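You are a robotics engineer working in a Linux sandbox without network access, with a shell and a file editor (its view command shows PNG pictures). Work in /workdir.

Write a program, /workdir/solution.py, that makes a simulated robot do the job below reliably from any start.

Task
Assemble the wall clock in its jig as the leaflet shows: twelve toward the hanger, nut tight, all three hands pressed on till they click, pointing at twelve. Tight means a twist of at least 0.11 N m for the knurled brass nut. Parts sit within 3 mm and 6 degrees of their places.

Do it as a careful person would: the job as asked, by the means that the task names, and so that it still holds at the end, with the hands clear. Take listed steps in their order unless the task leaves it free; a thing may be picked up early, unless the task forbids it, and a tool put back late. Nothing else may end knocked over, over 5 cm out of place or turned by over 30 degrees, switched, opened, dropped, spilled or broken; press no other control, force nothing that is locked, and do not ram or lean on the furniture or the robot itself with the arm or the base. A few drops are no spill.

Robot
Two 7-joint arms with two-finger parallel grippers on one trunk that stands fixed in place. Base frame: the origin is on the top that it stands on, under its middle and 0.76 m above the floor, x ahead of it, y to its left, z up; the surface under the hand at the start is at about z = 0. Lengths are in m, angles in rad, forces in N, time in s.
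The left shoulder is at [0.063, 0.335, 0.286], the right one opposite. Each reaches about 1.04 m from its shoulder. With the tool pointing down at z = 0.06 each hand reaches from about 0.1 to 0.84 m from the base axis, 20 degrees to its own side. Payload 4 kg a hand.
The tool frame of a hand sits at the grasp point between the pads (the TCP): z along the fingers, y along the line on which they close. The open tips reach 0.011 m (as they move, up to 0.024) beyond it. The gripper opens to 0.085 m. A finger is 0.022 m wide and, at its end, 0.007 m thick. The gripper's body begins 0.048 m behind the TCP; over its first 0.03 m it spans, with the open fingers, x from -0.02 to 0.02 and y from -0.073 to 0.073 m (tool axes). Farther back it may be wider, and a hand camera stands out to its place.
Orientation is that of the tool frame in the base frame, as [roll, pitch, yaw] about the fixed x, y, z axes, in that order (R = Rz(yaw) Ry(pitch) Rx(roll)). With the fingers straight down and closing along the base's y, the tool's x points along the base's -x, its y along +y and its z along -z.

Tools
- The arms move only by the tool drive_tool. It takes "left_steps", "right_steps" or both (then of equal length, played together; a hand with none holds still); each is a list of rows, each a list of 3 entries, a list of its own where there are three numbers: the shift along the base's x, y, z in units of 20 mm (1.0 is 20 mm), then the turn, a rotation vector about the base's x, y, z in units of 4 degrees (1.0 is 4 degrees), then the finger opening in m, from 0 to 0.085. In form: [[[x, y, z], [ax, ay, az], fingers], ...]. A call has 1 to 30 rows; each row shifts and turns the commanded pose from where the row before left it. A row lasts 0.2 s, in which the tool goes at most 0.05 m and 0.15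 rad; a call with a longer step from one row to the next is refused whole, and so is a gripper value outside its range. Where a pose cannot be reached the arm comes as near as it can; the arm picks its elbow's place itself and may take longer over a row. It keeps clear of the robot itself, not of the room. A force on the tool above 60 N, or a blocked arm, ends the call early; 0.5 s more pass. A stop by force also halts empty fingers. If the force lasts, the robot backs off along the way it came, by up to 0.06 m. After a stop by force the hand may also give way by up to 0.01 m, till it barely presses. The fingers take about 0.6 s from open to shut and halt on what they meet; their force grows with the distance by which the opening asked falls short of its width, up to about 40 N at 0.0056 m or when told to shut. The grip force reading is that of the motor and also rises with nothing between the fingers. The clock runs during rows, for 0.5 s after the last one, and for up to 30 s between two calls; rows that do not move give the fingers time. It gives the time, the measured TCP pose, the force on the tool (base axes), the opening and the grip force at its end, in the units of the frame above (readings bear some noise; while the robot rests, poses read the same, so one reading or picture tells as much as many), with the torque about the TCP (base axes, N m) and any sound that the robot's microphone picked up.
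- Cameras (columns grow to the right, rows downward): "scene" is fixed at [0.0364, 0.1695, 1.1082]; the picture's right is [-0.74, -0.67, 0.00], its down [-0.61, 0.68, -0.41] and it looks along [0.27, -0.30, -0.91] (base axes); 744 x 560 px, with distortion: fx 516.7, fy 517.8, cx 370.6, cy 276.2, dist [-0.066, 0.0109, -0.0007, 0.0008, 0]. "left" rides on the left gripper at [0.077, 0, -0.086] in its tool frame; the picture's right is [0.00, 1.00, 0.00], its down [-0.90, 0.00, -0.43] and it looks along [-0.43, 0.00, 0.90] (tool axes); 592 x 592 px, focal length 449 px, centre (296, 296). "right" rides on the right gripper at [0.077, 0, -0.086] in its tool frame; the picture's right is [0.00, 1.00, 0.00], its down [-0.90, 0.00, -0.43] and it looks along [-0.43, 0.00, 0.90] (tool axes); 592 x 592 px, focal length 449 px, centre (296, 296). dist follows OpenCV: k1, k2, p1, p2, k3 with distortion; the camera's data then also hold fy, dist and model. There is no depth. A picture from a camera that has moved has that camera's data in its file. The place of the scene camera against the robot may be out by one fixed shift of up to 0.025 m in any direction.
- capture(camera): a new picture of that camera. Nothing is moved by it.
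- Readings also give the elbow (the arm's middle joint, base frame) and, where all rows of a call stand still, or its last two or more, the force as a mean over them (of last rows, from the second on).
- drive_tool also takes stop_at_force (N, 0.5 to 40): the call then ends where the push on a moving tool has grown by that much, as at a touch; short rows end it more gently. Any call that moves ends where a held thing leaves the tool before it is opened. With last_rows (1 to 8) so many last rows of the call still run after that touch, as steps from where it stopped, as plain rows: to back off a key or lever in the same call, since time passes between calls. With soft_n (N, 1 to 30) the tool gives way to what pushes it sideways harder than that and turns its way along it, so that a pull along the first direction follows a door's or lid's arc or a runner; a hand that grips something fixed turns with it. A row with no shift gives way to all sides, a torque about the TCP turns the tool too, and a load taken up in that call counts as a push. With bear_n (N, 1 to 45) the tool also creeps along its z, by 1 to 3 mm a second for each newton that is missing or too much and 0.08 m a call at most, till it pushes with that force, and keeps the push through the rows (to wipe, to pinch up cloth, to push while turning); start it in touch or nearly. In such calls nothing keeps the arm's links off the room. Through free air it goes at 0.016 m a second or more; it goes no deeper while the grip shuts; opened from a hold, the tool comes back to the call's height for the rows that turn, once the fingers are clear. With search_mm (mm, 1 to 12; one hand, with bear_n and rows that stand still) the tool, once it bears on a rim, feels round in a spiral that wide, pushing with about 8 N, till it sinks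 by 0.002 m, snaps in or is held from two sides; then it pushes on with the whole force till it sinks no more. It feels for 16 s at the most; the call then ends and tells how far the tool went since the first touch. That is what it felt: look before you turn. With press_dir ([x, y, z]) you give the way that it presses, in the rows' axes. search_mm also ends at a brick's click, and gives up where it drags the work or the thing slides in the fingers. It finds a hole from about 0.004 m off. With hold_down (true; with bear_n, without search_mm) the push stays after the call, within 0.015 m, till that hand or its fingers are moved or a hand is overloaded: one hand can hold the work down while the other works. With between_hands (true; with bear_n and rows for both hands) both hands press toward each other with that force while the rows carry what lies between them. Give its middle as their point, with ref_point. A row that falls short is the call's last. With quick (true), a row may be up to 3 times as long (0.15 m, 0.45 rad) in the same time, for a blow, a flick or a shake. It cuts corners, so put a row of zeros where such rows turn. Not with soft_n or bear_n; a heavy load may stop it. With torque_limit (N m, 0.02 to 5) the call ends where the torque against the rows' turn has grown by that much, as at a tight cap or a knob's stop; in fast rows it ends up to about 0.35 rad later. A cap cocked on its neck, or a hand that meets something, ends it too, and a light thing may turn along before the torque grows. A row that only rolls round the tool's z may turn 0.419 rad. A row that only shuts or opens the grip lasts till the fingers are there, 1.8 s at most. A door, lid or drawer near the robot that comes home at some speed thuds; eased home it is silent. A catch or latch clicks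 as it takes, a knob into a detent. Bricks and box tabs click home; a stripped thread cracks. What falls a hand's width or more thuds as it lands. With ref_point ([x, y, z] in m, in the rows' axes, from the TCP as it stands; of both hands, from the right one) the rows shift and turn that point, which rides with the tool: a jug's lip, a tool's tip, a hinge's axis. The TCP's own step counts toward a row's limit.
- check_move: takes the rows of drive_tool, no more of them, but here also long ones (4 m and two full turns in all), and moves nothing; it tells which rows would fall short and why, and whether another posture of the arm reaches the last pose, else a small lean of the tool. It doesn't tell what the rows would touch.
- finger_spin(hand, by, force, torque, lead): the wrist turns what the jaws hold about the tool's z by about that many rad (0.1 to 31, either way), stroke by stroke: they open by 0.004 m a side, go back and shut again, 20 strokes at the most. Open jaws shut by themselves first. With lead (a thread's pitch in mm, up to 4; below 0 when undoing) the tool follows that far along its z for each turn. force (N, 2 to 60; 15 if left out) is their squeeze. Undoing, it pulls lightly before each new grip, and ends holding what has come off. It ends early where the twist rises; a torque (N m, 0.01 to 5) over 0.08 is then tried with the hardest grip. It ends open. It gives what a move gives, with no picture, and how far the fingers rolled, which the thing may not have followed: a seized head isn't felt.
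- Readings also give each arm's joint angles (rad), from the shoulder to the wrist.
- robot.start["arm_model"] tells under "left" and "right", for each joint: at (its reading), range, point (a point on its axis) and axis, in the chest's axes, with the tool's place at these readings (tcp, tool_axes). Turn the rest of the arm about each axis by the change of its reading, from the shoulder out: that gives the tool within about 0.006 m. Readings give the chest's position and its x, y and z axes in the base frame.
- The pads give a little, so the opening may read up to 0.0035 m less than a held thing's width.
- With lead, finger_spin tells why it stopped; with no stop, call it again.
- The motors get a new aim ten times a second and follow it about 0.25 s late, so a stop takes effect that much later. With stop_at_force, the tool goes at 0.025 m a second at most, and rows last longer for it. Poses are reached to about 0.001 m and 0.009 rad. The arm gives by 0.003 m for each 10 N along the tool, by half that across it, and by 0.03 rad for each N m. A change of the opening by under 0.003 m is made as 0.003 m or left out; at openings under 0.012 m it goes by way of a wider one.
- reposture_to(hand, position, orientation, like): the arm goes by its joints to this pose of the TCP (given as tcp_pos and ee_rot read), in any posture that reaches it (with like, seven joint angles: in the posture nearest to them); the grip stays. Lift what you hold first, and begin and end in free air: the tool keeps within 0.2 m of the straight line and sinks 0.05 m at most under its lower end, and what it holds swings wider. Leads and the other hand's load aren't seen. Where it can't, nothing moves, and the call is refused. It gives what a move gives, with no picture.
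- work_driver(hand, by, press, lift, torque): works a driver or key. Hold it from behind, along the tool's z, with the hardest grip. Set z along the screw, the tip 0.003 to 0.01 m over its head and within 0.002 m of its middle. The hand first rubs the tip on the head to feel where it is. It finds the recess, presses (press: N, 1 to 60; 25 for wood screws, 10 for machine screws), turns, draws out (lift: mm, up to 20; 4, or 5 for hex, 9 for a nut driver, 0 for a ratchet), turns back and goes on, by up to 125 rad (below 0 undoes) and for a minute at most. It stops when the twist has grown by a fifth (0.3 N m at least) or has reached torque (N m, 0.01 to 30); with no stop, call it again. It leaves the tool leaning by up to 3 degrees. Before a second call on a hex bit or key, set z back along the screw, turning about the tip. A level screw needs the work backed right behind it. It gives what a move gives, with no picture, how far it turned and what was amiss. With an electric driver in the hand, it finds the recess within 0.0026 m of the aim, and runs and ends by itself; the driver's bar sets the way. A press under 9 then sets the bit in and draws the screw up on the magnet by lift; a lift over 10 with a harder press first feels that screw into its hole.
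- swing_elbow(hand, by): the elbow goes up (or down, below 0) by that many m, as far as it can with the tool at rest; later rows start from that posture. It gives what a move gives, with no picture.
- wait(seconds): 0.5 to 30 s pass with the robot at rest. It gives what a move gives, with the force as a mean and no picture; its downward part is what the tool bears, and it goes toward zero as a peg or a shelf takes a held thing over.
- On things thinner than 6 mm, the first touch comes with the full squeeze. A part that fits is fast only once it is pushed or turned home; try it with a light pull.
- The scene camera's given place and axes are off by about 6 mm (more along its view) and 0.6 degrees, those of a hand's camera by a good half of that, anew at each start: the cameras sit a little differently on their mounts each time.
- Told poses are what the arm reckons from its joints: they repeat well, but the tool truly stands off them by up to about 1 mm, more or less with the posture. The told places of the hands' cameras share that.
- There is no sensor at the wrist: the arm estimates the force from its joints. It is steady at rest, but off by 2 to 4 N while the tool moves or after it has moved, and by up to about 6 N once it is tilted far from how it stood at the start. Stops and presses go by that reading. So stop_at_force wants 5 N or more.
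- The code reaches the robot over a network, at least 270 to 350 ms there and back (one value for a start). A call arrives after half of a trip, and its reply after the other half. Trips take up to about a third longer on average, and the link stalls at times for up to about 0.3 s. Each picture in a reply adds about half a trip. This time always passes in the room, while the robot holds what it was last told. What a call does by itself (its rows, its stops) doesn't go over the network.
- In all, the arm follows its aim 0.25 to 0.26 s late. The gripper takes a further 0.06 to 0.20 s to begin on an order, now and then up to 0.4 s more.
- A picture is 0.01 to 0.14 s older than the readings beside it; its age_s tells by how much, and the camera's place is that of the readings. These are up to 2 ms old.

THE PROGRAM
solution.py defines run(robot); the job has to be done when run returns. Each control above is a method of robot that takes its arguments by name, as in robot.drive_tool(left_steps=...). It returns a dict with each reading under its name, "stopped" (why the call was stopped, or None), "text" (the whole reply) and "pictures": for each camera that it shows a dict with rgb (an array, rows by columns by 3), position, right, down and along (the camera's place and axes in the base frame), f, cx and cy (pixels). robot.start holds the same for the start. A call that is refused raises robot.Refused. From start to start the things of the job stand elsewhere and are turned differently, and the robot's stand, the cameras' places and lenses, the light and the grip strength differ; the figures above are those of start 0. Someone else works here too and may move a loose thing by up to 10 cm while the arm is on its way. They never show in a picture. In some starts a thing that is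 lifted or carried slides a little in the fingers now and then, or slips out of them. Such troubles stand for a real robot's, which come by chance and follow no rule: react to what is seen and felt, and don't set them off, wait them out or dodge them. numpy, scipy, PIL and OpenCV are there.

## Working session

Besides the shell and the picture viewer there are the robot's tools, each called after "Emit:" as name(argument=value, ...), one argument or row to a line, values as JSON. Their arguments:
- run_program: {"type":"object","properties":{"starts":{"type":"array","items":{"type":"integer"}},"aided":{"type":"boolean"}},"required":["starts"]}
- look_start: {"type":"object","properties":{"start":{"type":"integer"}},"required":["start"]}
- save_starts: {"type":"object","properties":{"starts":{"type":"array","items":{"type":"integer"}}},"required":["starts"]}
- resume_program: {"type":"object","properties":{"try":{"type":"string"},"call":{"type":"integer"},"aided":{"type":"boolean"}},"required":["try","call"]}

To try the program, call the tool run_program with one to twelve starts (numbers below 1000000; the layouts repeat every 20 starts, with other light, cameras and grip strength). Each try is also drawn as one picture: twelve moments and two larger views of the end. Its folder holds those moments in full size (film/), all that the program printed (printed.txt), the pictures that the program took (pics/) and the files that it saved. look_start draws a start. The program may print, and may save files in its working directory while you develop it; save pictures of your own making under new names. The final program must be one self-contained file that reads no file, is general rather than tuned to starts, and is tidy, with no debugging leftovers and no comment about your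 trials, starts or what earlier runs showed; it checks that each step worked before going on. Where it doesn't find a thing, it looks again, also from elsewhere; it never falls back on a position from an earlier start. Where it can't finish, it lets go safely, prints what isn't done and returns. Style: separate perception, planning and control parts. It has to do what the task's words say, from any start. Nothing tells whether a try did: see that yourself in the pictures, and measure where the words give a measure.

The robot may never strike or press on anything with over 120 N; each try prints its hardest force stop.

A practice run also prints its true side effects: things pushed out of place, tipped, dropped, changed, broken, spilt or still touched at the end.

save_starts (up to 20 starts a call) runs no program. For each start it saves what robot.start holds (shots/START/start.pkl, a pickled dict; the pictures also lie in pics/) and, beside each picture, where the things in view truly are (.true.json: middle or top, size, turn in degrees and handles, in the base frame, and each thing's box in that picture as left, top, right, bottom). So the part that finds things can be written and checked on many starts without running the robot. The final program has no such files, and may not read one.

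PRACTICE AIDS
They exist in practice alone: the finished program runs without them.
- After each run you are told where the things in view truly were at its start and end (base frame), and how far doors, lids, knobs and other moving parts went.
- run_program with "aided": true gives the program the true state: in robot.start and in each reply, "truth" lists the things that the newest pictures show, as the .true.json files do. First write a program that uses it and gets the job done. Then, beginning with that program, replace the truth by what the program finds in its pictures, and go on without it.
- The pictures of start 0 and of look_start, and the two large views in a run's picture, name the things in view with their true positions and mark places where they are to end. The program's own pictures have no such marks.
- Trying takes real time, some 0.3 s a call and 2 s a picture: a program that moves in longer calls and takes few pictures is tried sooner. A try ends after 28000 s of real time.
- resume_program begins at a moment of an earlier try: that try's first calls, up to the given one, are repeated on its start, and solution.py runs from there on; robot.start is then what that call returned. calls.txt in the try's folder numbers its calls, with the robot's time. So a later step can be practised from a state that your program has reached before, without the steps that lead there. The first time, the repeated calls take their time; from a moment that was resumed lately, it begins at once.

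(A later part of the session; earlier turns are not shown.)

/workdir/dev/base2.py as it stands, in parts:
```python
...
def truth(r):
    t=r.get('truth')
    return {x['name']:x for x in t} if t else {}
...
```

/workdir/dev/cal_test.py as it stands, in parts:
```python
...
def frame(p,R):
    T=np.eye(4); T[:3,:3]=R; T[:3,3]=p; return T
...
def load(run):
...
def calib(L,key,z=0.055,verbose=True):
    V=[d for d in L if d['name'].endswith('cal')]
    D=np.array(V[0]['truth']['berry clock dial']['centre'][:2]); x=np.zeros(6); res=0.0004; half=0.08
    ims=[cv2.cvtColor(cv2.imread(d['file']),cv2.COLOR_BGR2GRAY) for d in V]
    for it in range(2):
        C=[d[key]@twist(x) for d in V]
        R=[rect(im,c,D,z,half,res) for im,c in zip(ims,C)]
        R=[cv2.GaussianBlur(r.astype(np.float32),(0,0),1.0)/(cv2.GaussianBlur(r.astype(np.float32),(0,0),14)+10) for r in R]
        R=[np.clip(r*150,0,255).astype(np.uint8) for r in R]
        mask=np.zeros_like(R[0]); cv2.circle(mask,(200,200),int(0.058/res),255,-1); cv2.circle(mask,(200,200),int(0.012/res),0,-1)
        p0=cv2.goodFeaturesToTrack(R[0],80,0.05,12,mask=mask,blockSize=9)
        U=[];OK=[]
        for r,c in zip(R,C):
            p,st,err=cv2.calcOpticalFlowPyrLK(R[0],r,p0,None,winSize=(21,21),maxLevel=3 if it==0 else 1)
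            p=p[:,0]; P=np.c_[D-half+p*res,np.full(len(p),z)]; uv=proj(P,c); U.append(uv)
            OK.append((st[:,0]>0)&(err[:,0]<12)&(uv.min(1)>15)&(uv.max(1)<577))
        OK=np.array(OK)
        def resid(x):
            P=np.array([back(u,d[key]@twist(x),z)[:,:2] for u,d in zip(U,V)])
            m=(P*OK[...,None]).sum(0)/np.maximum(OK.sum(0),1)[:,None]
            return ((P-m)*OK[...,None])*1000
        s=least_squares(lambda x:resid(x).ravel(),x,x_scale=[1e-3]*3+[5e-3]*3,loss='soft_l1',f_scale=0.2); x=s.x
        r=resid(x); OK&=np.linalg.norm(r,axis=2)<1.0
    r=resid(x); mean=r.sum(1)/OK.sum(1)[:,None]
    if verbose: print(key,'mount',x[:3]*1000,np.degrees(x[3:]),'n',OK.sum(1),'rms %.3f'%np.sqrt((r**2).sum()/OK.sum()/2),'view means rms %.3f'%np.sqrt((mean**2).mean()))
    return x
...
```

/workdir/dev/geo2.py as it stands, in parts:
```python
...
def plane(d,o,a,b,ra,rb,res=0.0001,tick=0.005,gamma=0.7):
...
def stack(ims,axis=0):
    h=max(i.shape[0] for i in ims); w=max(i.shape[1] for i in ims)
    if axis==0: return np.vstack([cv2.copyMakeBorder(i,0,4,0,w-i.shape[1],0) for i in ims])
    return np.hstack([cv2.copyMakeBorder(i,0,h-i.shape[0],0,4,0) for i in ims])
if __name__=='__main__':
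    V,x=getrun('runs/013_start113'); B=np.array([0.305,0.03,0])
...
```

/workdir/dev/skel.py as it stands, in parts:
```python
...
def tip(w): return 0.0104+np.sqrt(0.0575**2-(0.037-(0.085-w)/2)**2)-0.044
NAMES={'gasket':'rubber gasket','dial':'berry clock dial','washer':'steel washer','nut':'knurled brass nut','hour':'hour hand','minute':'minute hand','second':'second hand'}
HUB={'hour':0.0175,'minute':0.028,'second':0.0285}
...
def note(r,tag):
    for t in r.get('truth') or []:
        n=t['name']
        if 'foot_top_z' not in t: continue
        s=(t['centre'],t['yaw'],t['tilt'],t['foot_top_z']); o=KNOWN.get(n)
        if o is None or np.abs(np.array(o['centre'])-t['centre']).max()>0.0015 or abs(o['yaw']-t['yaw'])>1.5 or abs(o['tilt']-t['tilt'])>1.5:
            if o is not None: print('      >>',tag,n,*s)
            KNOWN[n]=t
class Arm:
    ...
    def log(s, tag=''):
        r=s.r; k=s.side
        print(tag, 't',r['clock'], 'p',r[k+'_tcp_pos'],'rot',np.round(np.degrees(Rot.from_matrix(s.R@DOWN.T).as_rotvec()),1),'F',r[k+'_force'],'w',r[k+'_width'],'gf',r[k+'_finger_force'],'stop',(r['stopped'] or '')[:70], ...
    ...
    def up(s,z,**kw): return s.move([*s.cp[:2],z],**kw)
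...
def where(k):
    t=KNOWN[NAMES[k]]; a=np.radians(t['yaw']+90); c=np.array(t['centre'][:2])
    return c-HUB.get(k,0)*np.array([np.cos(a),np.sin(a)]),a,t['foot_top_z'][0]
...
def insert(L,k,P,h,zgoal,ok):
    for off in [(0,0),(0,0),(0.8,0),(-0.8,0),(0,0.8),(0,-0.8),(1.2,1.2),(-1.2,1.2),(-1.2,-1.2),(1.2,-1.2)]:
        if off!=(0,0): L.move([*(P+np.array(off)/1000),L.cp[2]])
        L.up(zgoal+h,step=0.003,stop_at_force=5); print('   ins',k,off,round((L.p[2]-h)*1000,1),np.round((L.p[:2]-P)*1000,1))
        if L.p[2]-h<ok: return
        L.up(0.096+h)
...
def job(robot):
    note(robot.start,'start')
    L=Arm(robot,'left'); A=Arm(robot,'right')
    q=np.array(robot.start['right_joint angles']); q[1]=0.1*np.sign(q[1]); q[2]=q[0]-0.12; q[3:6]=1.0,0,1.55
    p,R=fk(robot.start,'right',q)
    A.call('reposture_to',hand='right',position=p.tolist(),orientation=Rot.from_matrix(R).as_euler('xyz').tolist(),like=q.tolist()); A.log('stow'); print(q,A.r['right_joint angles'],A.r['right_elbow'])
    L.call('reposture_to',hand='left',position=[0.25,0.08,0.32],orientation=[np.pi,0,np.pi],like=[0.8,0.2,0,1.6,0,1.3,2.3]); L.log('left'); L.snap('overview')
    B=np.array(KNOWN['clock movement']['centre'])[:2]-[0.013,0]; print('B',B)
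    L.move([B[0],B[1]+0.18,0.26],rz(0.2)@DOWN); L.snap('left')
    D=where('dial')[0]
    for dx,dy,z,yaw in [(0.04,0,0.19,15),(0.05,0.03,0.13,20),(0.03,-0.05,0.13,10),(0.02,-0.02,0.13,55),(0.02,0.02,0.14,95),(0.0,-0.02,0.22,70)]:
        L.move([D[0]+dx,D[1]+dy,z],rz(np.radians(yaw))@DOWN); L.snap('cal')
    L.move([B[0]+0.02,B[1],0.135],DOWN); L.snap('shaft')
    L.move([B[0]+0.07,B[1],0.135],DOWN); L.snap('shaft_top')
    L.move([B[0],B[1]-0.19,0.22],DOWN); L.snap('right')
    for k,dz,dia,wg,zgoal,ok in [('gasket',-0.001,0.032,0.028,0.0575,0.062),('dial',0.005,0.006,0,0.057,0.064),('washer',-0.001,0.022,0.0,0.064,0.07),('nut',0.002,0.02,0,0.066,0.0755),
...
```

View /workdir/view/a.png

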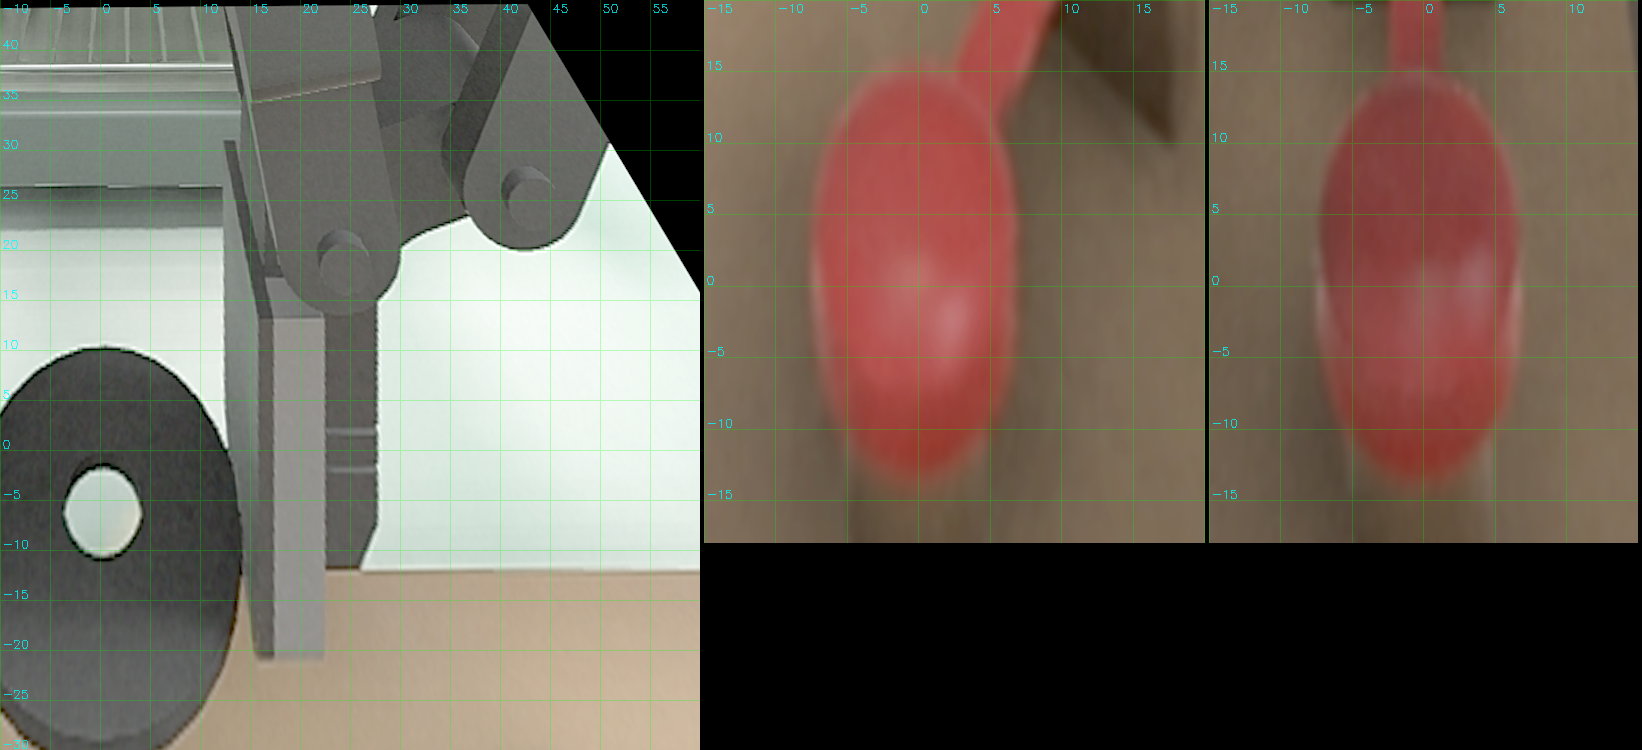

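```bash
mkdir -p /workdir/src; cd /workdir; cat > src/a_head.py <<'E'
"""Assemble the wall clock in its jig with the left arm.

Lengths are in mm and angles in rad; a pose is a 4 x 4 matrix in the base frame.
The file has five parts: the things, perception, planning, control and the job.
"""
import itertools
from dataclasses import dataclass

import cv2
import numpy as np
from scipy.optimize import least_squares
from scipy.spatial.transform import Rotation

DEGREE = np.pi / 180
UP = np.array([0.0, 0.0, 1.0])


class Trouble(Exception):
    """The job cannot go on."""


def shift(x=0.0, y=0.0, z=0.0):
    pose = np.eye(4)
    pose[:3, 3] = x, y, z
    return pose


def turn(x=0.0, y=0.0, z=0.0):
    pose = np.eye(4)
    pose[:3, :3] = Rotation.from_rotvec([x, y, z]).as_matrix()
    return pose


def inverse(pose):
    return np.linalg.inv(pose)


def apply(pose, points):
    return np.asarray(points, float) @ pose[:3, :3].T + pose[:3, 3]


def unit(vectors):
    return vectors / (np.linalg.norm(vectors, axis=-1, keepdims=True) + 1e-12)


def nudged(pose, step):
    """The pose shifted by step[:3] and turned about its own origin by step[3:], in base axes."""
    moved = turn(*step[3:]) @ pose
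    moved[:3, 3] = pose[:3, 3] + step[:3]
    return moved


def step_between(start, end):
    """The step that nudges one pose into the other."""
    spin = Rotation.from_matrix(end[:3, :3] @ start[:3, :3].T).as_rotvec()
    return np.r_[end[:3, 3] - start[:3, 3], spin]


def heading(pose):
    return np.arctan2(pose[1, 0], pose[0, 0])


def tilt(pose):
    return np.arccos(np.clip(pose[2, 2], -1, 1))


def wrapped(angle):
    return (angle + np.pi) % (2 * np.pi) - np.pi


def level(pose):
    """The pose set upright, with its place and heading kept."""
    return shift(*pose[:3, 3]) @ turn(z=heading(pose))


E
cat > src/b_things.py <<'E'
# ======================================================================================
# The things: shapes of the parts, the board and the gripper
# ======================================================================================

def circle(radius, start=0.0, end=2 * np.pi):
    angles = np.linspace(start, end, 49)
    return radius * np.c_[np.cos(angles), np.sin(angles)]


def rectangle(half_x, half_y):
    return np.array([(1, -1), (1, 1), (-1, 1), (-1, -1), (1, -1)]) * (half_x, half_y)


def mirrored(half):
    """An anticlockwise outline, from the (x, half width) pairs of one side."""
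    half = np.array(half, float)
    return np.r_[half * (1, -1), half[::-1]]


def inside(outline, spacing):
    """A grid of the points within an outline."""
    low, high = outline.min(0), outline.max(0)
    grid = itertools.product(*[np.arange(a, b + 1e-6, spacing) for a, b in zip(low, high)])
    contour = outline.astype(np.float32)
    return np.array([p for p in grid if cv2.pointPolygonTest(contour, p, False) >= 0])


def at_height(points, z):
    return np.c_[points, np.full(len(points), float(z))]


class Shape:
    """A rigid thing as the edges that show in a picture, and points that show its colour."""

    def __init__(self, colour=None, spacing=1.0):
        self.colour = colour
        self.spacing = spacing
        self.edges = np.zeros((0, 13))      # point, run, normals of its two faces, convex or not
        self.rings = np.zeros((0, 4))       # radius, height, radial and axial part of the normal
        self.core = np.zeros((0, 3))        # points within the thing
        self.skin = np.zeros((0, 3))        # points that cover it densely

    def edge(self, outline, z, facing=1, wall=0, convex=True):
        """Add an edge round a flat face; its wall looks outward (1), inward (-1) or isn't there."""
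        along = np.r_[0, np.cumsum(np.linalg.norm(np.diff(outline, axis=0), axis=1))]
        marks = np.linspace(0, along[-1], int(np.ceil(along[-1] / self.spacing)) + 1)
        line = at_height(np.c_[np.interp(marks, along, outline[:, 0]),
                               np.interp(marks, along, outline[:, 1])], z)
        runs = np.diff(line, axis=0)
        faces = np.tile(facing * UP, (len(runs), 1))
        walls = wall * unit(np.cross(runs, UP)) if wall else faces
        rows = np.c_[line[:-1] + runs / 2, runs, faces, walls, np.full(len(runs), convex)]
        self.edges = np.r_[self.edges, rows]
        return self

    def plate(self, outline, low, high):
        self.edge(outline, high, 1, 1).edge(outline, low, -1, 1)
        cover = inside(outline, 0.7)
        self.skin = np.r_[self.skin, at_height(cover, low), at_height(cover, high)]
        return self

    def round(self, profile):
        """Add a smooth surface round the z axis, from (radius, height) pairs going up."""
        profile = np.array(profile, float)
        runs = np.diff(profile, axis=0)
        self.rings = np.r_[self.rings, np.c_[profile[:-1] + runs / 2, runs[:, 1], -runs[:, 0]]]
        return self

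    def tube(self, radius, low, high):
        return self.round([(radius, z) for z in np.linspace(low, high, int(high - low) + 1)])

    def hole(self, radius, low, high):
        return self.edge(circle(radius), high, 1).edge(circle(radius), low, -1)

    def coloured(self, points):
        self.core = np.r_[self.core, points]
        return self

    def contour(self, eye):
        """The edges seen from a point in the shape's frame: points, runs, how clearly they show."""
        sight = eye - self.edges[:, :3]
        seen = sum(((self.edges[:, k:k + 3] * sight).sum(1) > 0).astype(int) for k in (6, 9))
        crease = (self.edges[:, 6:9] != self.edges[:, 9:12]).any(1)
        clearness = np.where(seen == 2, np.where(crease, 0.4, 1.0), seen * self.edges[:, 12])
        parts = [np.c_[self.edges[:, :6], clearness][clearness > 0]]
        radius, z, outward, upward = self.rings.T
        cosine = (radius * outward - (eye[2] - z) * upward) / (np.hypot(*eye[:2]) * outward + 1e-9)
        for side in (-1, 1):
            angle = np.arctan2(eye[1], eye[0]) + side * np.arccos(np.clip(cosine, -1, 1))
            c, s = np.cos(angle), np.sin(angle)
            points = np.c_[radius * c, radius * s, z]
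            rays = unit(eye - points)
            across = unit(np.cross(np.c_[outward * c, outward * s, upward], rays))
            length = np.abs((np.c_[-upward * c, -upward * s, outward] * across).sum(1))
            runs = across * np.maximum(length, 0.1)[:, None]
            parts.append(np.c_[points, runs, np.ones(len(z))][np.abs(cosine) < 1])
        rows = np.concatenate(parts)
        return rows[:, :3], rows[:, 3:6], rows[:, 6]


def disc_shape(colour, radius, hole, height):
    shape = Shape(colour).plate(circle(radius), 0, height).tube(radius, 0, height)
    return shape.hole(hole, 0, height).coloured(at_height(circle((radius + hole) / 2), height / 2))


def hand_shape(colour, blade, low, high, hole=None):
    """A hand along x: a blade on a bored hub or, with no hole, on a domed cap."""
    shape = Shape(colour).plate(mirrored(blade), low, high)
    shape.edge(circle(7), 0, -1, 1).coloured(at_height(circle(4.8)[::3], 3))
    shape.coloured([(x, 0, (low + high) / 2) for x in np.arange(8, blade[-1][0] - 6, 1.5)])
    cover = inside(circle(7), 0.7)
    shape.skin = np.r_[shape.skin, at_height(cover, 0), at_height(cover, 6)]
    if hole is None:
        return shape.round([(7 * np.cos(a), 8 * np.sin(a)) for a in np.linspace(0, 1.4, 25)])
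    gap = np.arcsin(blade[0][1] / 7)
    return shape.edge(circle(7, gap, 2 * np.pi - gap), 6, 1, 1).tube(7, 0, 6).hole(hole, 0, 6)


def dial_shape():
    """The rim, the hole, the printed ring and the mark under the twelve, which lies along x."""
    shape = Shape("ivory", spacing=2.5).edge(circle(75), 14, 1, 1).edge(circle(75), 0, -1, 1)
    shape.edge(circle(70), 14, 1, -1).edge(circle(70), 5, 1, -1, convex=False)
    shape.spacing = 1.0
    shape.edge(circle(4.25), 5).edge(np.array([(34.8, -6.4), (46.7, 0), (34.8, 6.4), (34.8, -6.4)]), 5)
    cover = inside(circle(75), 0.7)
    shape.skin = np.c_[cover, np.where(np.hypot(*cover.T) > 69.5, 14, 5)]
    return shape.coloured(at_height(np.r_[circle(30), circle(48), circle(66)], 5))


def shaft_shape(above=0.0):
    """The stepped shaft as far as it stands free; heights count from the top of the board."""
    shape = Shape(spacing=0.6)
    for radius, low, high in [(4, 17, 36), (2.6, 36, 42), (1.8, 42, 48), (1, 48, 52)]:
        if high > above + 1:
            shape.tube(radius, max(low, above), high).edge(circle(radius), high, 1, 1)
    return shape


def movement_shape():
    """The movement with its shaft on the z axis and its hanger along x."""
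    shape = shaft_shape()
    shape.colour, shape.spacing = "grey", 1.5
    shape.edge(rectangle(27.5, 27.5), 15.5)
    end = circle(9, -np.pi / 2, np.pi / 2) + (45.7, 0)
    shape.edge(np.r_[[(25.5, -9)], end, [(25.5, 9), (25.5, -9)]], 17)
    shape.edge(circle(3.25) + (45.8, 0), 17)
    return shape.coloured(at_height(np.r_[circle(15), circle(22)], 17))


@dataclass(eq=False)
class Part:
    """A loose part. Its origin is the middle of its hole, on its underside."""
    name: str
    shape: Shape
    width: float            # across, where it is gripped
    height: float
    peg: tuple              # where it waits, in the board's frame
    seat: float             # height of its underside over the board once it is on the shaft
    slack: float            # it is on the shaft when it gets within this of its seat
    bite: float             # the fingertips' best height over its underside
    kind: str = "ring"


GASKET = Part("gasket", disc_shape("grey", 16, 4.25, 3), 32, 3, (52, -135, 12), 17, 4, -1)
DIAL = Part("dial", dial_shape(), 5, 14, (0, 200, 10), 20, 4, 5.5, "dial")
WASHER = Part("washer", disc_shape("grey", 11, 4.25, 2), 22, 2, (52, -200, 12), 25, 4, -1)
NUT = Part("nut", disc_shape("yellow", 10, 4.25, 8), 20, 8, (52, -262, 10), 32, 2.8, 2)
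HOUR = Part("hour hand", hand_shape("grey", [(6, 3.5), (23.5, 3.1), (28.8, 7.5), (42, 0)], 4.3, 6, 2.7),
            14, 6, (-62, -135, 14), 36, 5, 1.2, "hand")
MINUTE = Part("minute hand", hand_shape("yellow", [(6.5, 2.8), (36, 2.2), (43.8, 5.2), (63, 0)], 4.3, 6, 1.9),
              14, 6, (-62, -199, 14), 42, 5, 1.2, "hand")
SECOND = Part("second hand", hand_shape("red", [(6.7, 2.1), (64, 1.1)], 4.3, 6),
              14, 8, (-62, -262, 14), 48, 1.8, 1.2, "hand")
PARTS = [GASKET, DIAL, WASHER, NUT, HOUR, MINUTE, SECOND]

BOARD_TOP = 40.0
BOARD_HALF = (90.0, 300.0)
MOVEMENT = movement_shape()

FULL_OPENING = 85.0
DOWN = np.diag([-1.0, 1.0, -1.0, 1.0])
CAMERA_MOUNT = shift(77, 0, -86.4) @ turn(y=-25.48 * DEGREE) @ turn(z=np.pi / 2)


def finger_reach(opening):
    """How far the fingertips stand beyond the tool's origin; they swing forward as they close."""
    return np.sqrt(57.5 ** 2 - (opening / 2 - 5.5) ** 2) - 33.6


def finger_thickness(rise):
    """From a pad's face to the back of its finger, so far above the tip."""
    return np.minimum(13.5 + 0.55 * rise, 40.0)


E
cat > src/c_perception.py <<'E'
# ======================================================================================
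# Perception: finding shapes in the hand camera's pictures
# ======================================================================================

OPPONENT_COLOURS = np.array([[0.33, 0.8, 0.3], [0.33, -0.8, 0.3], [0.33, 0, -0.6]], np.float32)
# Colours as (log red/green, log green/blue) against the dial's face: middle and spread.
COLOURS = {"grey": ((-0.05, -0.1), (0.12, 0.16)), "ivory": ((0, 0), (0.12, 0.25)),
           "yellow": ((0.25, 0.95), (0.16, 0.35)), "red": ((1.0, 0), (0.35, 0.25))}


def edge_field(rgb, blur):
    """Per pixel a complex number: twice the direction across the edge, of size 1 on its crest."""
    channels = cv2.GaussianBlur(rgb @ OPPONENT_COLOURS, (0, 0), blur)
    slope = cv2.Sobel(channels, -1, 1, 0) + 1j * cv2.Sobel(channels, -1, 0, 1)
    power = (np.abs(slope) ** 2).sum(2).astype(np.float32)
    grain = 6 * np.median(power[power > 0]) + 30
    return ((slope ** 2).sum(2) / (cv2.dilate(power, np.ones((5, 5))) + grain)).astype(np.complex64)


def hue(rgb):
    return -np.diff(np.log(rgb + 6.0), axis=-1)


def sample(image, pixels):
    """The image's values at an array of (column, row) places."""
    if np.iscomplexobj(image):
        pair = sample(image[..., None].view(np.float32), pixels)
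        return pair[..., 0] + 1j * pair[..., 1]
    grid = pixels.astype(np.float32).reshape(len(pixels), -1, 2)
    values = cv2.remap(image, grid, None, cv2.INTER_LINEAR, borderMode=cv2.BORDER_REPLICATE)
    return values.reshape(pixels.shape[:-1] + image.shape[2:])


class Camera:
    """What is learnt about the hand camera: its seat on the tool and its colour cast."""

    def __init__(self):
        self.mount = CAMERA_MOUNT
        self.cast = np.array([0.02, 0.06])

    def likeness(self, rgb, colour):
        middle, spread = COLOURS[colour]
        return np.exp(-0.5 * (((hue(rgb) - self.cast - middle) / spread) ** 2).sum(-1))


class View:
    """A picture, with the tool's pose and the fingers' opening when it was taken."""

    def __init__(self, picture, tool, opening, camera):
        self.rgb = picture["rgb"].astype(np.float32)
        self.focal = picture["f"]
        self.centre = np.array([picture["cx"], picture["cy"]]) - 0.5
        self.tool, self.opening, self.camera = tool, opening, camera
        self.edges = edge_field(self.rgb, 0.9)

    @property
    def pose(self):
        return self.tool @ self.camera.mount

    def project(self, points):
        local = apply(inverse(self.pose), points)
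        return self.centre + self.focal * local[..., :2] / np.maximum(local[..., 2:], 1.0)

    def rays(self, pixels):
        return at_height((pixels - self.centre) / self.focal, 1) @ self.pose[:3, :3].T

    def shows(self, points):
        """Which points lie in the picture and are not behind a finger."""
        pixels = self.project(points)
        shown = ((pixels > 3) & (pixels < np.array(self.rgb.shape[1::-1]) - 4)).all(-1)
        eye = self.camera.mount[:3, 3]
        sight = apply(inverse(self.tool), points) - eye
        for x, lowest, thick in [(19, 38, 1), (11, -1, 0), (7, 1, 1), (0, -1, 1), (-11, -1, 0)]:
            share = (x - eye[0]) / np.minimum(sight[..., 0], -1e-6)
            out = np.abs(eye[1] + share * sight[..., 1]) - self.opening / 2
            rise = finger_reach(self.opening) - eye[2] - share * sight[..., 2]
            back = np.where(rise > 38, 60, 15 if thick else 8)
            shown &= ~((share < 1) & (rise > lowest) & ((out > -1) & (out < back) | (rise > 66)))
        return shown

    def flatten(self, plane, half, cell):
        """The picture laid onto a square of a plane, and which of it is shown."""
        steps = np.arange(-half, half + cell / 2, cell)
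        points = apply(plane, np.stack([*np.meshgrid(steps, steps), np.zeros((len(steps),) * 2)], -1))
        shrink = cell * self.focal / np.linalg.norm(plane[:3, 3] - self.pose[:3, 3])
        smooth = cv2.GaussianBlur(self.rgb, (0, 0), 0.4 * shrink) if shrink > 1.3 else self.rgb
        return sample(smooth, self.project(points)), self.shows(points)

    def trace(self, shape, pose):
        """A shape's visible edges: their points, pixels, normals in the picture and weights."""
        points, runs, clearness = shape.contour(apply(inverse(pose), self.pose[:3, 3]))
        ends = self.project(apply(pose, points + runs))
        points = apply(pose, points)
        pixels = self.project(points)
        weights = clearness * np.linalg.norm(ends - pixels, axis=1)
        shown = self.shows(points)
        normals = unit(ends - pixels)[:, ::-1] * (1, -1)
        seen_share = weights[shown].sum() / weights.sum()
        return points[shown], pixels[shown], normals[shown], weights[shown], seen_share

    def edge_strength(self, pixels, normals, offsets):
        """How well the picture's edges agree with the given ones, at offsets along their normals."""
        field = sample(self.edges, pixels[:, None] + offsets[:, None] * normals[:, None])
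        agreement = field * (normals[:, :1] - 1j * normals[:, 1:]) ** 2
        return np.maximum(agreement.real - 0.7 * np.abs(agreement.imag), 0)


@dataclass
class Sighting:
    pose: np.ndarray
    score: float


def edge_equations(shape, pose, view, window):
    """Normal equations for the step that brings a shape's edges onto the nearest ones seen."""
    points, pixels, normals, weights, _ = view.trace(shape, pose)
    if len(points) < 8:
        return np.zeros((6, 6)), np.zeros(6)
    offsets = np.arange(-np.ceil(2 * window) - 1, np.ceil(2 * window) + 2)
    strength = view.edge_strength(pixels, normals, offsets)
    before, at, after = strength[:, :-2], strength[:, 1:-1], strength[:, 2:]
    crests = offsets[1:-1] + 0.5 * (after - before) / np.maximum(2 * at - before - after, 1e-3)
    pull = ((at >= before) & (at > after)) * at * np.exp(-0.5 * (crests / window) ** 2)
    best = np.arange(len(points)), pull.argmax(1)
    local = apply(inverse(view.pose), points)
    slopes = np.c_[normals, -(normals * local[:, :2]).sum(1) / local[:, 2]] * view.focal / local[:, 2:]
    slopes = slopes @ view.pose[:3, :3].T
    jacobian = np.c_[slopes, np.cross(points - pose[:3, 3], slopes)]
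    weighted = jacobian.T * (pull[best] * weights / (6 * window ** 2))
    return weighted @ jacobian, weighted @ crests[best]


def match(shape, pose, views):
    """From 0 to 1, how well the pictures bear out that a shape is at a pose."""
    found = expected = 0.0
    colours, shares = [], []
    for view in views:
        points, pixels, normals, weights, share = view.trace(shape, pose)
        if share < 0.2:
            continue
        shares.append(share)
        found += weights @ view.edge_strength(pixels, normals, np.array([-0.6, 0, 0.6])).max(1)
        expected += weights.sum()
        core = apply(pose, shape.core)
        core = core[view.shows(core)]
        if len(core):
            colours.append(view.camera.likeness(sample(view.rgb, view.project(core)), shape.colour).mean())
    if not shares:
        return 0.0
    colour = min(1.0, 0.3 + 1.6 * np.mean(colours)) if colours else 1.0
    return found / expected * colour * min(1.0, max(shares) / 0.5)


def fit(shape, guess, views, play, reach=3.0):
    """Fit a shape to the pictures, from a guess that is within about reach.

    play: the guess's standard errors in (x, y, z, tilt, heading), as mm and degrees.
    """
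    stiffness = np.diag(1 / np.r_[play[:3], np.array(play)[[3, 3, 4]] * DEGREE] ** 2)
    pose = guess
    scales = [v.focal / np.linalg.norm(guess[:3, 3] - v.pose[:3, 3]) for v in views]
    for share in [1, 1, 0.7, 0.5, 0.35, 0.25, 0.15, 0.1, 0, 0]:
        matrix, vector = stiffness, stiffness @ step_between(pose, guess)
        for view, scale in zip(views, scales):
            more = edge_equations(shape, pose, view, max(1.0, 0.7 * reach * share * scale))
            matrix, vector = matrix + more[0], vector + more[1]
        pose = nudged(pose, np.linalg.solve(matrix, vector))
    return Sighting(pose, match(shape, pose, views))


def scan(shape, view, centre, radius, attitudes, cell=0.8, count=4):
    """Slide a shape in each attitude over a picture, round a point; gives the likeliest poses."""
    extent = np.linalg.norm(shape.edges[:, :3], axis=1).max() + 6
    margin = int(np.ceil(extent / cell))
    half = (int(radius / cell) + margin) * cell
    rgb, shown = view.flatten(shift(*centre), half, cell)
    edges = cv2.GaussianBlur(edge_field(rgb, 0.8)[..., None].view(np.float32), (0, 0), 1.0)
    field = np.dstack([edges, view.camera.likeness(rgb, shape.colour)]).astype(np.float32) * shown[..., None]
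    eye = view.pose[:3, 3] - centre

    def cells(points):
        return (eye[:2] + (points - eye)[:, :2] * eye[2] / (eye[2] - points[:, 2:])) / cell

    hits = []
    for attitude in attitudes:
        points, runs, clearness = shape.contour(apply(inverse(attitude), eye))
        places = cells(apply(attitude, points))
        runs = (cells(apply(attitude, points + runs)) - places) @ (1j, 1)
        strokes = clearness * runs ** 2 / (np.abs(runs) + 1e-9)
        strokes = np.conj(strokes) / np.abs(strokes).sum()
        core = cells(apply(attitude, shape.core))
        spots = np.rint(np.r_[places, core]).astype(int)
        corner = spots.min(0)
        template = np.zeros((*(spots.max(0) - corner + 1)[::-1], 3), np.float32)
        values = np.r_[np.c_[strokes.real, strokes.imag, np.zeros(len(strokes))],
                       np.tile([0, 0, 0.3 / len(core)], (len(core), 1))]
        np.add.at(template, tuple((spots - corner).T[::-1]), values)
        first = np.maximum(corner + margin, 0)
        last = first + 2 * int(radius / cell) + template.shape[1::-1]
        scores = cv2.matchTemplate(field[first[1]:last[1], first[0]:last[0]], template, cv2.TM_CCORR)
        for _ in range(2):
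            _, score, _, spot = cv2.minMaxLoc(scores)
            place = (first + spot - corner) * cell - half
            hits.append((score, shift(*(centre + np.r_[place, 0])) @ attitude))
            cv2.circle(scores, spot, int(6 / cell), -1, -1)
    hits.sort(key=lambda hit: -hit[0])
    return [pose for _, pose in hits[:count]]


E
cat > dev/data.py <<'E'
import sys,pickle,glob,numpy as np,cv2,types
sys.path.insert(0,'/workdir/dev')
def build(parts=None):
    return ''.join(open(f).read() for f in sorted(glob.glob('/workdir/src/*.py')))
S=types.ModuleType('S'); sys.modules['S']=S; exec(compile(build(),'sol','exec'),S.__dict__)
globals().update({k:v for k,v in S.__dict__.items() if not k.startswith('__')})
np.set_printoptions(precision=2,suppress=True,linewidth=200)
import cal_test
TN={'gasket':'rubber gasket','dial':'berry clock dial','washer':'steel washer','nut':'knurled brass nut','hour hand':'hour hand','minute hand':'minute hand','second hand':'second hand'}
HUB={'hour hand':17.5,'minute hand':28,'second hand':28.5}
def truth_pose(truth,part):
    t=truth.get(TN[part.name])
    if t is None: return None
    a=np.radians(t['yaw']+90); c=np.array(t['centre'][:2])*1000-HUB.get(part.name,0)*np.array([np.cos(a),np.sin(a)])
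    return shift(*c,t['foot_top_z'][0]*1000)@turn(z=a)
class Old:
    def __init__(s,run):
        s.L,b=cal_test.load('/workdir/runs/'+run); x=cal_test.calib(s.L,'camb',verbose=False); x[:3]*=1000
        s.cam=Camera(); s.cam.mount=CAMERA_MOUNT@shift(*x[:3])@turn(*x[3:]); s.c={}; s.x=x
        s.B=np.array(s.L[0]['truth']['clock movement']['centre'][:2])*1000-[13,0]
    def rec(s,n): return s.L[n] if isinstance(n,int) else next(d for d in s.L if d['name'][3:]==n)
    def __getitem__(s,n):
        d=s.rec(n)
        if d['name'] not in s.c:
            C=d['camb'].copy(); C[:3,3]*=1000
            v=View(dict(d['pic'],rgb=cv2.imread(d['file'])[:,:,::-1]),C@inverse(CAMERA_MOUNT),d['w']*1000,s.cam); v.truth=d['truth']; v.name=d['name']; s.c[d['name']]=v
        return s.c[d['name']]
def show(pose): return '%s tilt %s hd %.1f'%(pose[:3,3],np.degrees(np.arctan2(pose[:2,2],pose[2,2])).round(1),np.degrees(heading(pose)))
def draw(v,shape,pose,size=300,half=None,gamma=0.6):
    pts,px,n,w,_=v.trace(shape,pose)
    if len(px)==0: return np.zeros((size,size,3),np.uint8)
    c=(px.min(0)+px.max(0))/2; half=half or (px.max(0)-px.min(0)).max()/2+10; k=size/2/half
    im=cv2.warpAffine((255*(v.rgb[:,:,::-1]/255)**gamma).astype(np.uint8),np.array([[-k,0,size/2+k*c[0]],[0,-k,size/2+k*c[1]]]),(size,size),flags=cv2.INTER_CUBIC)
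    st=v.edge_strength(px,n,np.array([-.6,0,.6])).max(1)
    for p,s in zip(px,st): cv2.circle(im,tuple(np.rint((size/2-k*(p-c))*16).astype(int)),14,(0,255,0) if s>0.35 else (255,0,255),-1,cv2.LINE_AA,4)
    cv2.putText(im,getattr(v,'name',''),(2,12),0,0.4,(0,255,255),1)
    return im
def sheet(ims,cols,out='/workdir/view/a.png'):
    ims=list(ims)
    while len(ims)%cols: ims.append(np.zeros_like(ims[0]))
    cv2.imwrite(out,np.vstack([np.hstack(ims[i:i+cols]) for i in range(0,len(ims),cols)]))
E
cat > dev/t1.py <<'E'
from data import *
import time
D=Old(sys.argv[1]); ims=[]
print(CAMERA_MOUNT, D.cam.mount[:3,3])
for p in PARTS:
    k=p.name.split()[0]
    try: vs=[D['right'],D[k+'_above'],D[k+'_near']] if p is not DIAL else [D[2],D[3],D[5]]
    except StopIteration: continue
    T=truth_pose(vs[0].truth,p); t=time.time()
    r=fit(p.shape,T@shift(1,-1,1),vs,(5,5,5,10,10))
    core=apply(r.pose,p.shape.core)
    print(p.name,show(inverse(T)@r.pose),'%.2f'%r.score,['%.2f'%match(p.shape,r.pose,[v]) for v in vs],'%.2fs'%(time.time()-t),[np.median(hue(sample(v.rgb,v.project(core))),0) for v in vs])
    ims+=[draw(v,p.shape,r.pose) for v in vs]
vs=[D['overview'],D['shaft'],D['shaft_top']]; T=shift(*D.B,40)
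r=fit(MOVEMENT,T,vs,(5,5,5,.1,10)); print('mov',show(inverse(T)@r.pose),r.score); ims+=[draw(v,MOVEMENT,r.pose) for v in vs]
sheet(ims,6)
E
python dev/t1.py 013_start113
```

```text
[[  0.     -0.903  -0.43   77.   ]
 [  1.      0.      0.      0.   ]
 [  0.     -0.43    0.903 -86.4  ]
 [  0.      0.      0.      1.   ]] [ 81.911  -1.384 -92.718]
gasket [ 0.156 -0.309 -0.617] tilt [ 0.1 -0.2] hd -0.0 0.58 ['0.52', '0.58', '0.62'] 0.06s [array([0.014, 0.025], dtype=float32), array([0.   , 0.019], dtype=float32), array([0.   , 0.027], dtype=float32)]
dial [ 0.018  0.115 -1.776] tilt [-0.2 -0.2] hd -0.2 0.72 ['0.74', '0.71', '0.70'] 0.06s [array([0.017, 0.049], dtype=float32), array([0.031, 0.07 ], dtype=float32), array([0.018, 0.049], dtype=float32)]
washer [ 0.646 -0.229 -0.783] tilt [ 1.8 -0.3] hd 0.1 0.72 ['0.73', '0.75', '0.70'] 0.05s [array([-0.001,  0.051], dtype=float32), array([-0.007,  0.05 ], dtype=float32), array([-0.007,  0.052], dtype=float32)]
nut [ 0.255 -0.152 -1.182] tilt [ 0.1 -0.8] hd -0.0 0.64 ['0.59', '0.62', '0.69'] 0.04s [array([0.233, 0.861], dtype=float32), array([0.227, 0.938], dtype=float32), array([0.228, 0.914], dtype=float32)]
hour hand [-0.453 -0.296 -0.693] tilt [-0.  0.] hd -0.1 0.52 ['0.47', '0.51', '0.56'] 0.04s [array([0.009, 0.025], dtype=float32), array([-0.   ,  0.022], dtype=float32), array([0.   , 0.027], dtype=float32)]
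minute hand [ 0.34   0.392 -1.665] tilt [-0.7 -1.5] hd -0.0 0.72 ['0.79', '0.68', '0.69'] 0.04s [array([0.212, 1.029], dtype=float32), array([0.221, 1.042], dtype=float32), array([0.228, 1.053], dtype=float32)]
second hand [-0.184 -0.413 -1.766] tilt [1.6 1.5] hd -0.2 0.80 ['0.82', '0.81', '0.79'] 0.05s [array([1.251, 0.078], dtype=float32), array([1.286, 0.081], dtype=float32), array([1.214, 0.082], dtype=float32)]
mov [-0.803  0.076  3.883] tilt [ 0.1 -0. ] hd -0.2 0.540383130983486
```

View /workdir/view/a.png

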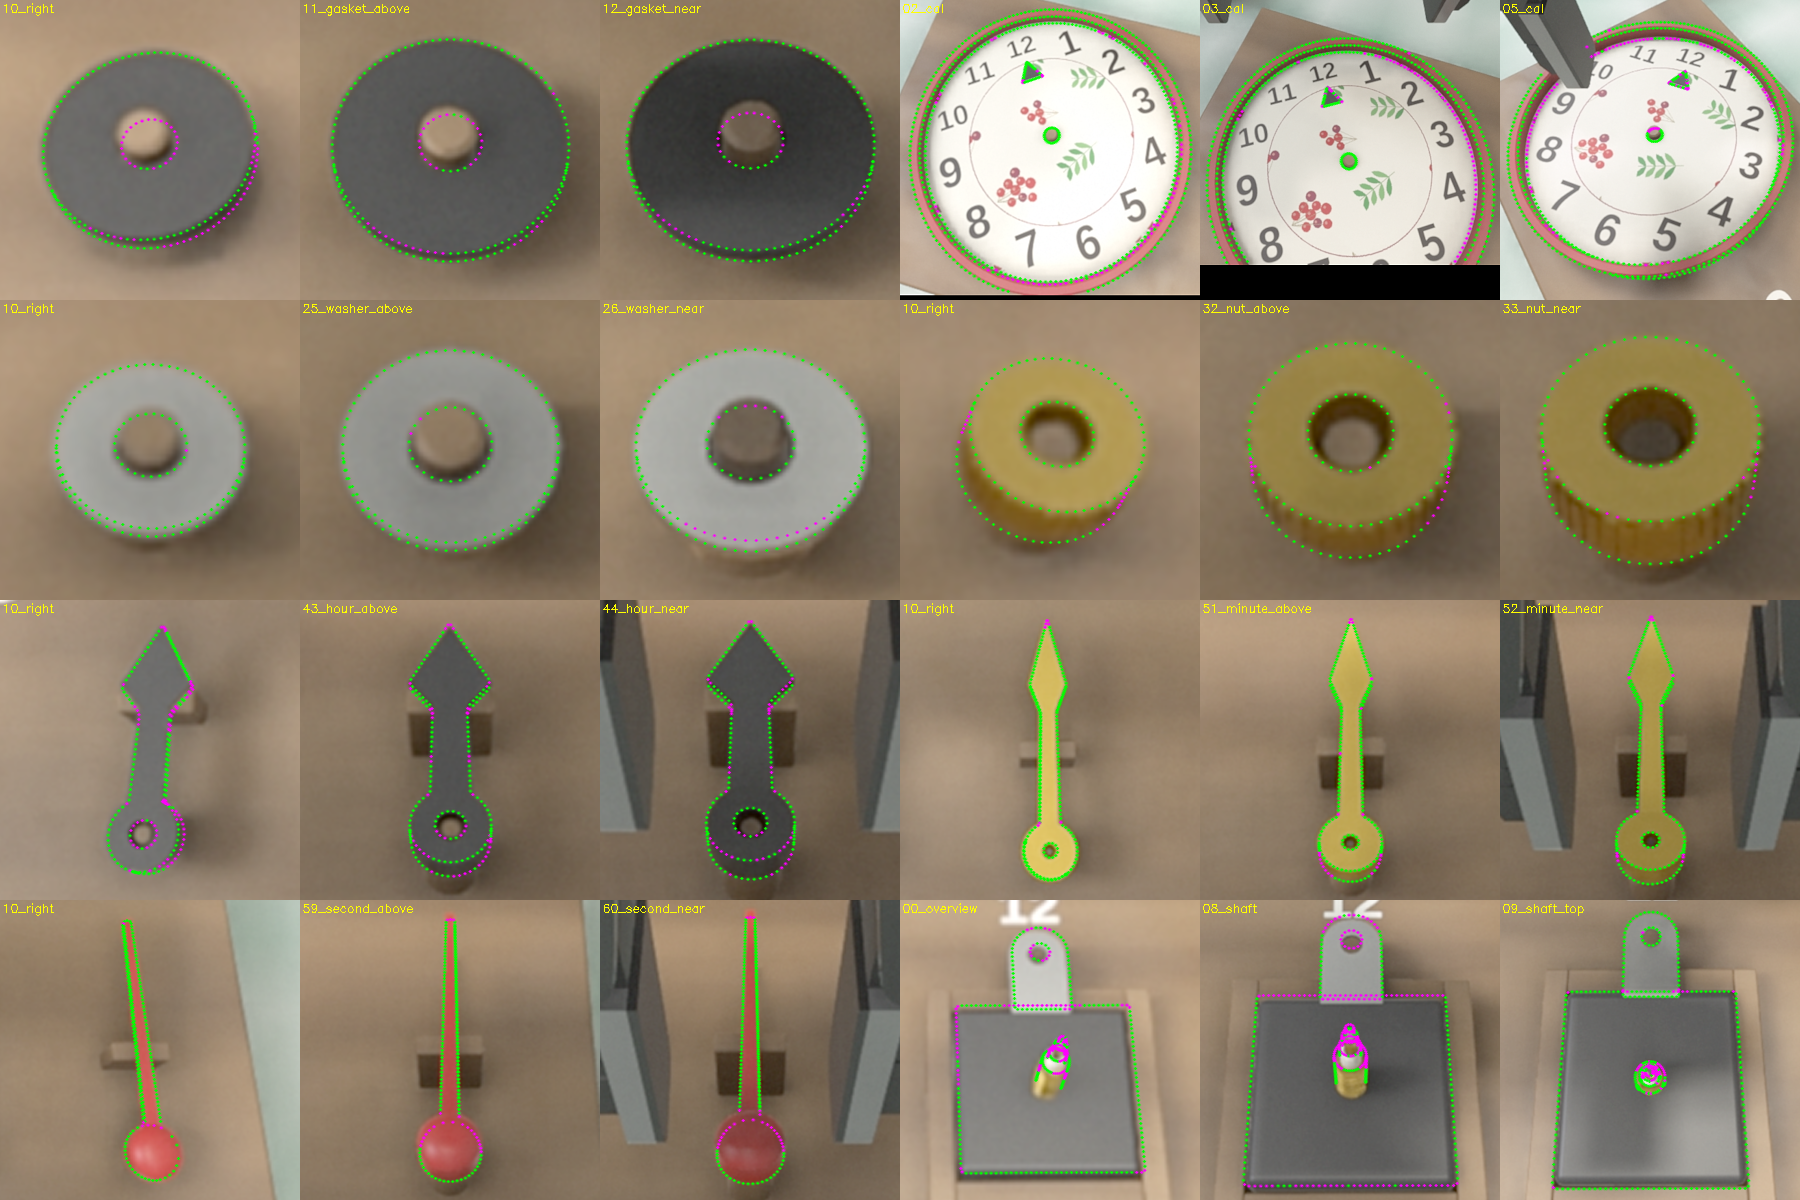

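```bash
cd /workdir; cat > dev/t2.py <<'E'
from data import *
from scipy.optimize import minimize
def strength(shape,T,vs):
    f=e=0
    for v in vs:
        p,px,n,w,_=v.trace(shape,T)
        if len(p): f+=w@v.edge_strength(px,n,np.array([0.])).max(1); e+=w.sum()
    return f/max(e,1e-9)
def opt(make,x0,vs,T,step=0.6,tries=3):
    best=None; rng=np.random.default_rng(0)
    for k in range(tries):
        x=np.array(x0,float)+(rng.normal(size=len(x0))*step if k else 0)
        r=minimize(lambda x:-strength(make(x[2:]),T@shift(x[0],x[1]),vs),x,method='Powell',bounds=[(a-3,a+3) for a in x0],options=dict(xtol=0.02,ftol=1e-3)) if 0 else minimize(lambda x:-strength(make(x[2:]),T@shift(x[0],x[1]),vs),x,method='Nelder-Mead',options=dict(initial_simplex=np.r_[[x],x+np.eye(len(x))*step],xatol=0.02,fatol=1e-3))
        if best is None or r.fun<best.fun: best=r
    return np.round(best.x,2),round(-best.fun,2)
if __name__=='__main__':
  for run in ['013_start113','013_start100','013_start103']:
    D=Old(run); vs=[D[i] for i in range(2,8)]; T=truth_pose(vs[0].truth,DIAL); print(run,D.x[:3])
    print(' rim top out',opt(lambda x:Shape(spacing=3).edge(circle(x[0]),x[1]),[0,0,75,12.5],vs,T))
    print(' rim top in',opt(lambda x:Shape(spacing=3).edge(circle(x[0]),x[1]),[0,0,70,12.5],vs,T))
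    print(' face edge',opt(lambda x:Shape(spacing=3).edge(circle(x[0]),x[1],1,-1,False),[0,0,70,5],vs,T))
    print(' hole',opt(lambda x:Shape().edge(circle(x[0]),x[1]),[0,0,4.25,5],vs,T))
    print(' tri',opt(lambda x:Shape().edge(np.array([(x[0],-x[1]),(x[2],0),(x[0],x[1]),(x[0],-x[1])]),x[3]),[0,0,34.8,6.4,46.7,5],vs,T))
    vs=[D['overview'],D['shaft'],D['shaft_top'],D['gasket_done']]; T=shift(*D.B,40)
    print(' mov',opt(lambda x:Shape(spacing=2).edge(rectangle(x[0],x[1]),x[2]),[0,0,27.5,27.5,15],vs,T))
    print(' hanger',opt(lambda x:Shape().edge(np.r_[[(x[0],-x[1])],circle(x[1],-np.pi/2,np.pi/2)+(x[2],0),[(x[0],x[1]),(x[0],-x[1])]],x[3]),[0,0,25.5,9,45.7,17],vs,T))
    print(' shaft',opt(lambda x:shaft_shape().__class__(spacing=.6).tube(x[0],21,35+x[1]).edge(circle(x[0]),36+x[1],1,1).tube(2.6,37+x[1],41+x[1]).edge(circle(2.6),42+x[1],1,1).edge(circle(1.8),48+x[1],1,1),[0,0,4,-1],vs,T))
E
python dev/t2.py
```

```text
013_start113 [-1.384 -1.715 -7.816]
 rim top out (array([-0.09,  0.17, 75.05, 12.32]), np.float64(0.79))
 rim top in (array([-0.16,  0.04, 69.88, 12.29]), np.float64(0.64))
 face edge (array([-0.08,  0.05, 69.93,  5.21]), np.float64(0.74))
 hole (array([-0.12,  0.01,  4.29,  5.53]), np.float64(0.7))
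 tri (array([ 0.03, -0.03, 34.76,  6.18, 46.51,  5.04]), np.float64(0.58))
 mov (array([-0.18,  1.48, 28.77, 27.57, 12.08]), np.float64(0.66))
 hanger (array([-0.03, -0.07, 25.66,  9.15, 45.93, 16.16]), np.float64(0.73))
 shaft (array([-0.66, -0.12,  4.12,  0.29]), np.float64(0.28))
013_start100 [2.242 0.222 4.385]
 rim top out (array([ 0.05,  0.58, 75.3 , 12.16]), np.float64(0.77))
 rim top in (array([-0.03,  0.54, 69.99, 12.38]), np.float64(0.65))
 face edge (array([ 0.04,  0.51, 70.18,  4.76]), np.float64(0.7))
 hole (array([0.04, 0.47, 4.35, 4.98]), np.float64(0.69))
 tri (array([-0.09,  0.43, 34.97,  6.37, 47.01,  4.9 ]), np.float64(0.56))
 mov (array([-1.04,  1.81, 28.65, 27.36, 13.98]), np.float64(0.59))
 hanger (array([-0.21,  0.3 , 25.29,  9.1 , 45.4 , 17.23]), np.float64(0.76))
 shaft (array([-0.59,  0.28,  4.06, -0.37]), np.float64(0.33))
013_start103 [2.712 2.638 0.252]
 rim top out (array([-0.3 ,  0.53, 74.93, 11.93]), np.float64(0.75))
 rim top in (array([-0.37,  0.49, 69.65, 12.16]), np.float64(0.61))
 face edge (array([-0.37,  0.43, 69.82,  4.76]), np.float64(0.7))
 hole (array([-0.35,  0.45,  4.31,  5.01]), np.float64(0.67))
 tri (array([-0.81,  0.17, 35.15,  6.17, 46.96,  4.97]), np.float64(0.54))
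 mov (array([ 0.49,  1.98, 26.62, 27.14, 14.31]), np.float64(0.56))
 hanger (array([-1.15,  0.3 , 26.32,  9.12, 46.38, 16.18]), np.float64(0.73))
 shaft (array([-0.48,  0.49,  4.12, -0.97]), np.float64(0.31))
```

```bash
cd /workdir; cat > dev/t3.py <<'E'
from data import *
def side(v,c,zr,half=8,res=0.06,gamma=0.7,tick=2):
    e=v.pose[:3,3]-c; a=unit(np.cross(UP,e))
    A,Z=np.meshgrid(np.arange(-half,half,res),np.arange(zr[1],zr[0],-res))
    im=cv2.remap(v.rgb[:,:,::-1].copy(),v.project(c+A[...,None]*a+Z[...,None]*UP).astype(np.float32),None,cv2.INTER_CUBIC)
    im=(255*(im.clip(0,255)/255)**gamma).astype(np.uint8)
    for z in np.arange(zr[0],zr[1],tick):
        r=int((zr[1]-z)/res); cv2.line(im,(0,r),(25,r),(0,255,0)); cv2.putText(im,'%d'%z,(0,r-2),0,0.35,(255,255,0))
    for x in range(-6,7,2): cv2.line(im,(int((x+half)/res),0),(int((x+half)/res),15),(0,255,0))
    cv2.putText(im,'%.0f'%np.degrees(np.arccos(unit(e-UP*40)[2])),(200,30),0,0.5,(0,255,255))
    return im
if __name__=='__main__':
    D=Old('013_start100'); c=np.r_[D.B+[-0.2,0.3],40]; ims=[side(D[n],c,(8,58)) for n in ['shaft','gasket_done','gasket_in','dial_done']]
    D=Old('013_start113'); c=np.r_[D.B,40]; ims+=[side(D[n],c,(8,58)) for n in ['washer_in','nut_done',40]]
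    sheet(ims,7)
E
python dev/t3.py
```

```text
(no output)
```

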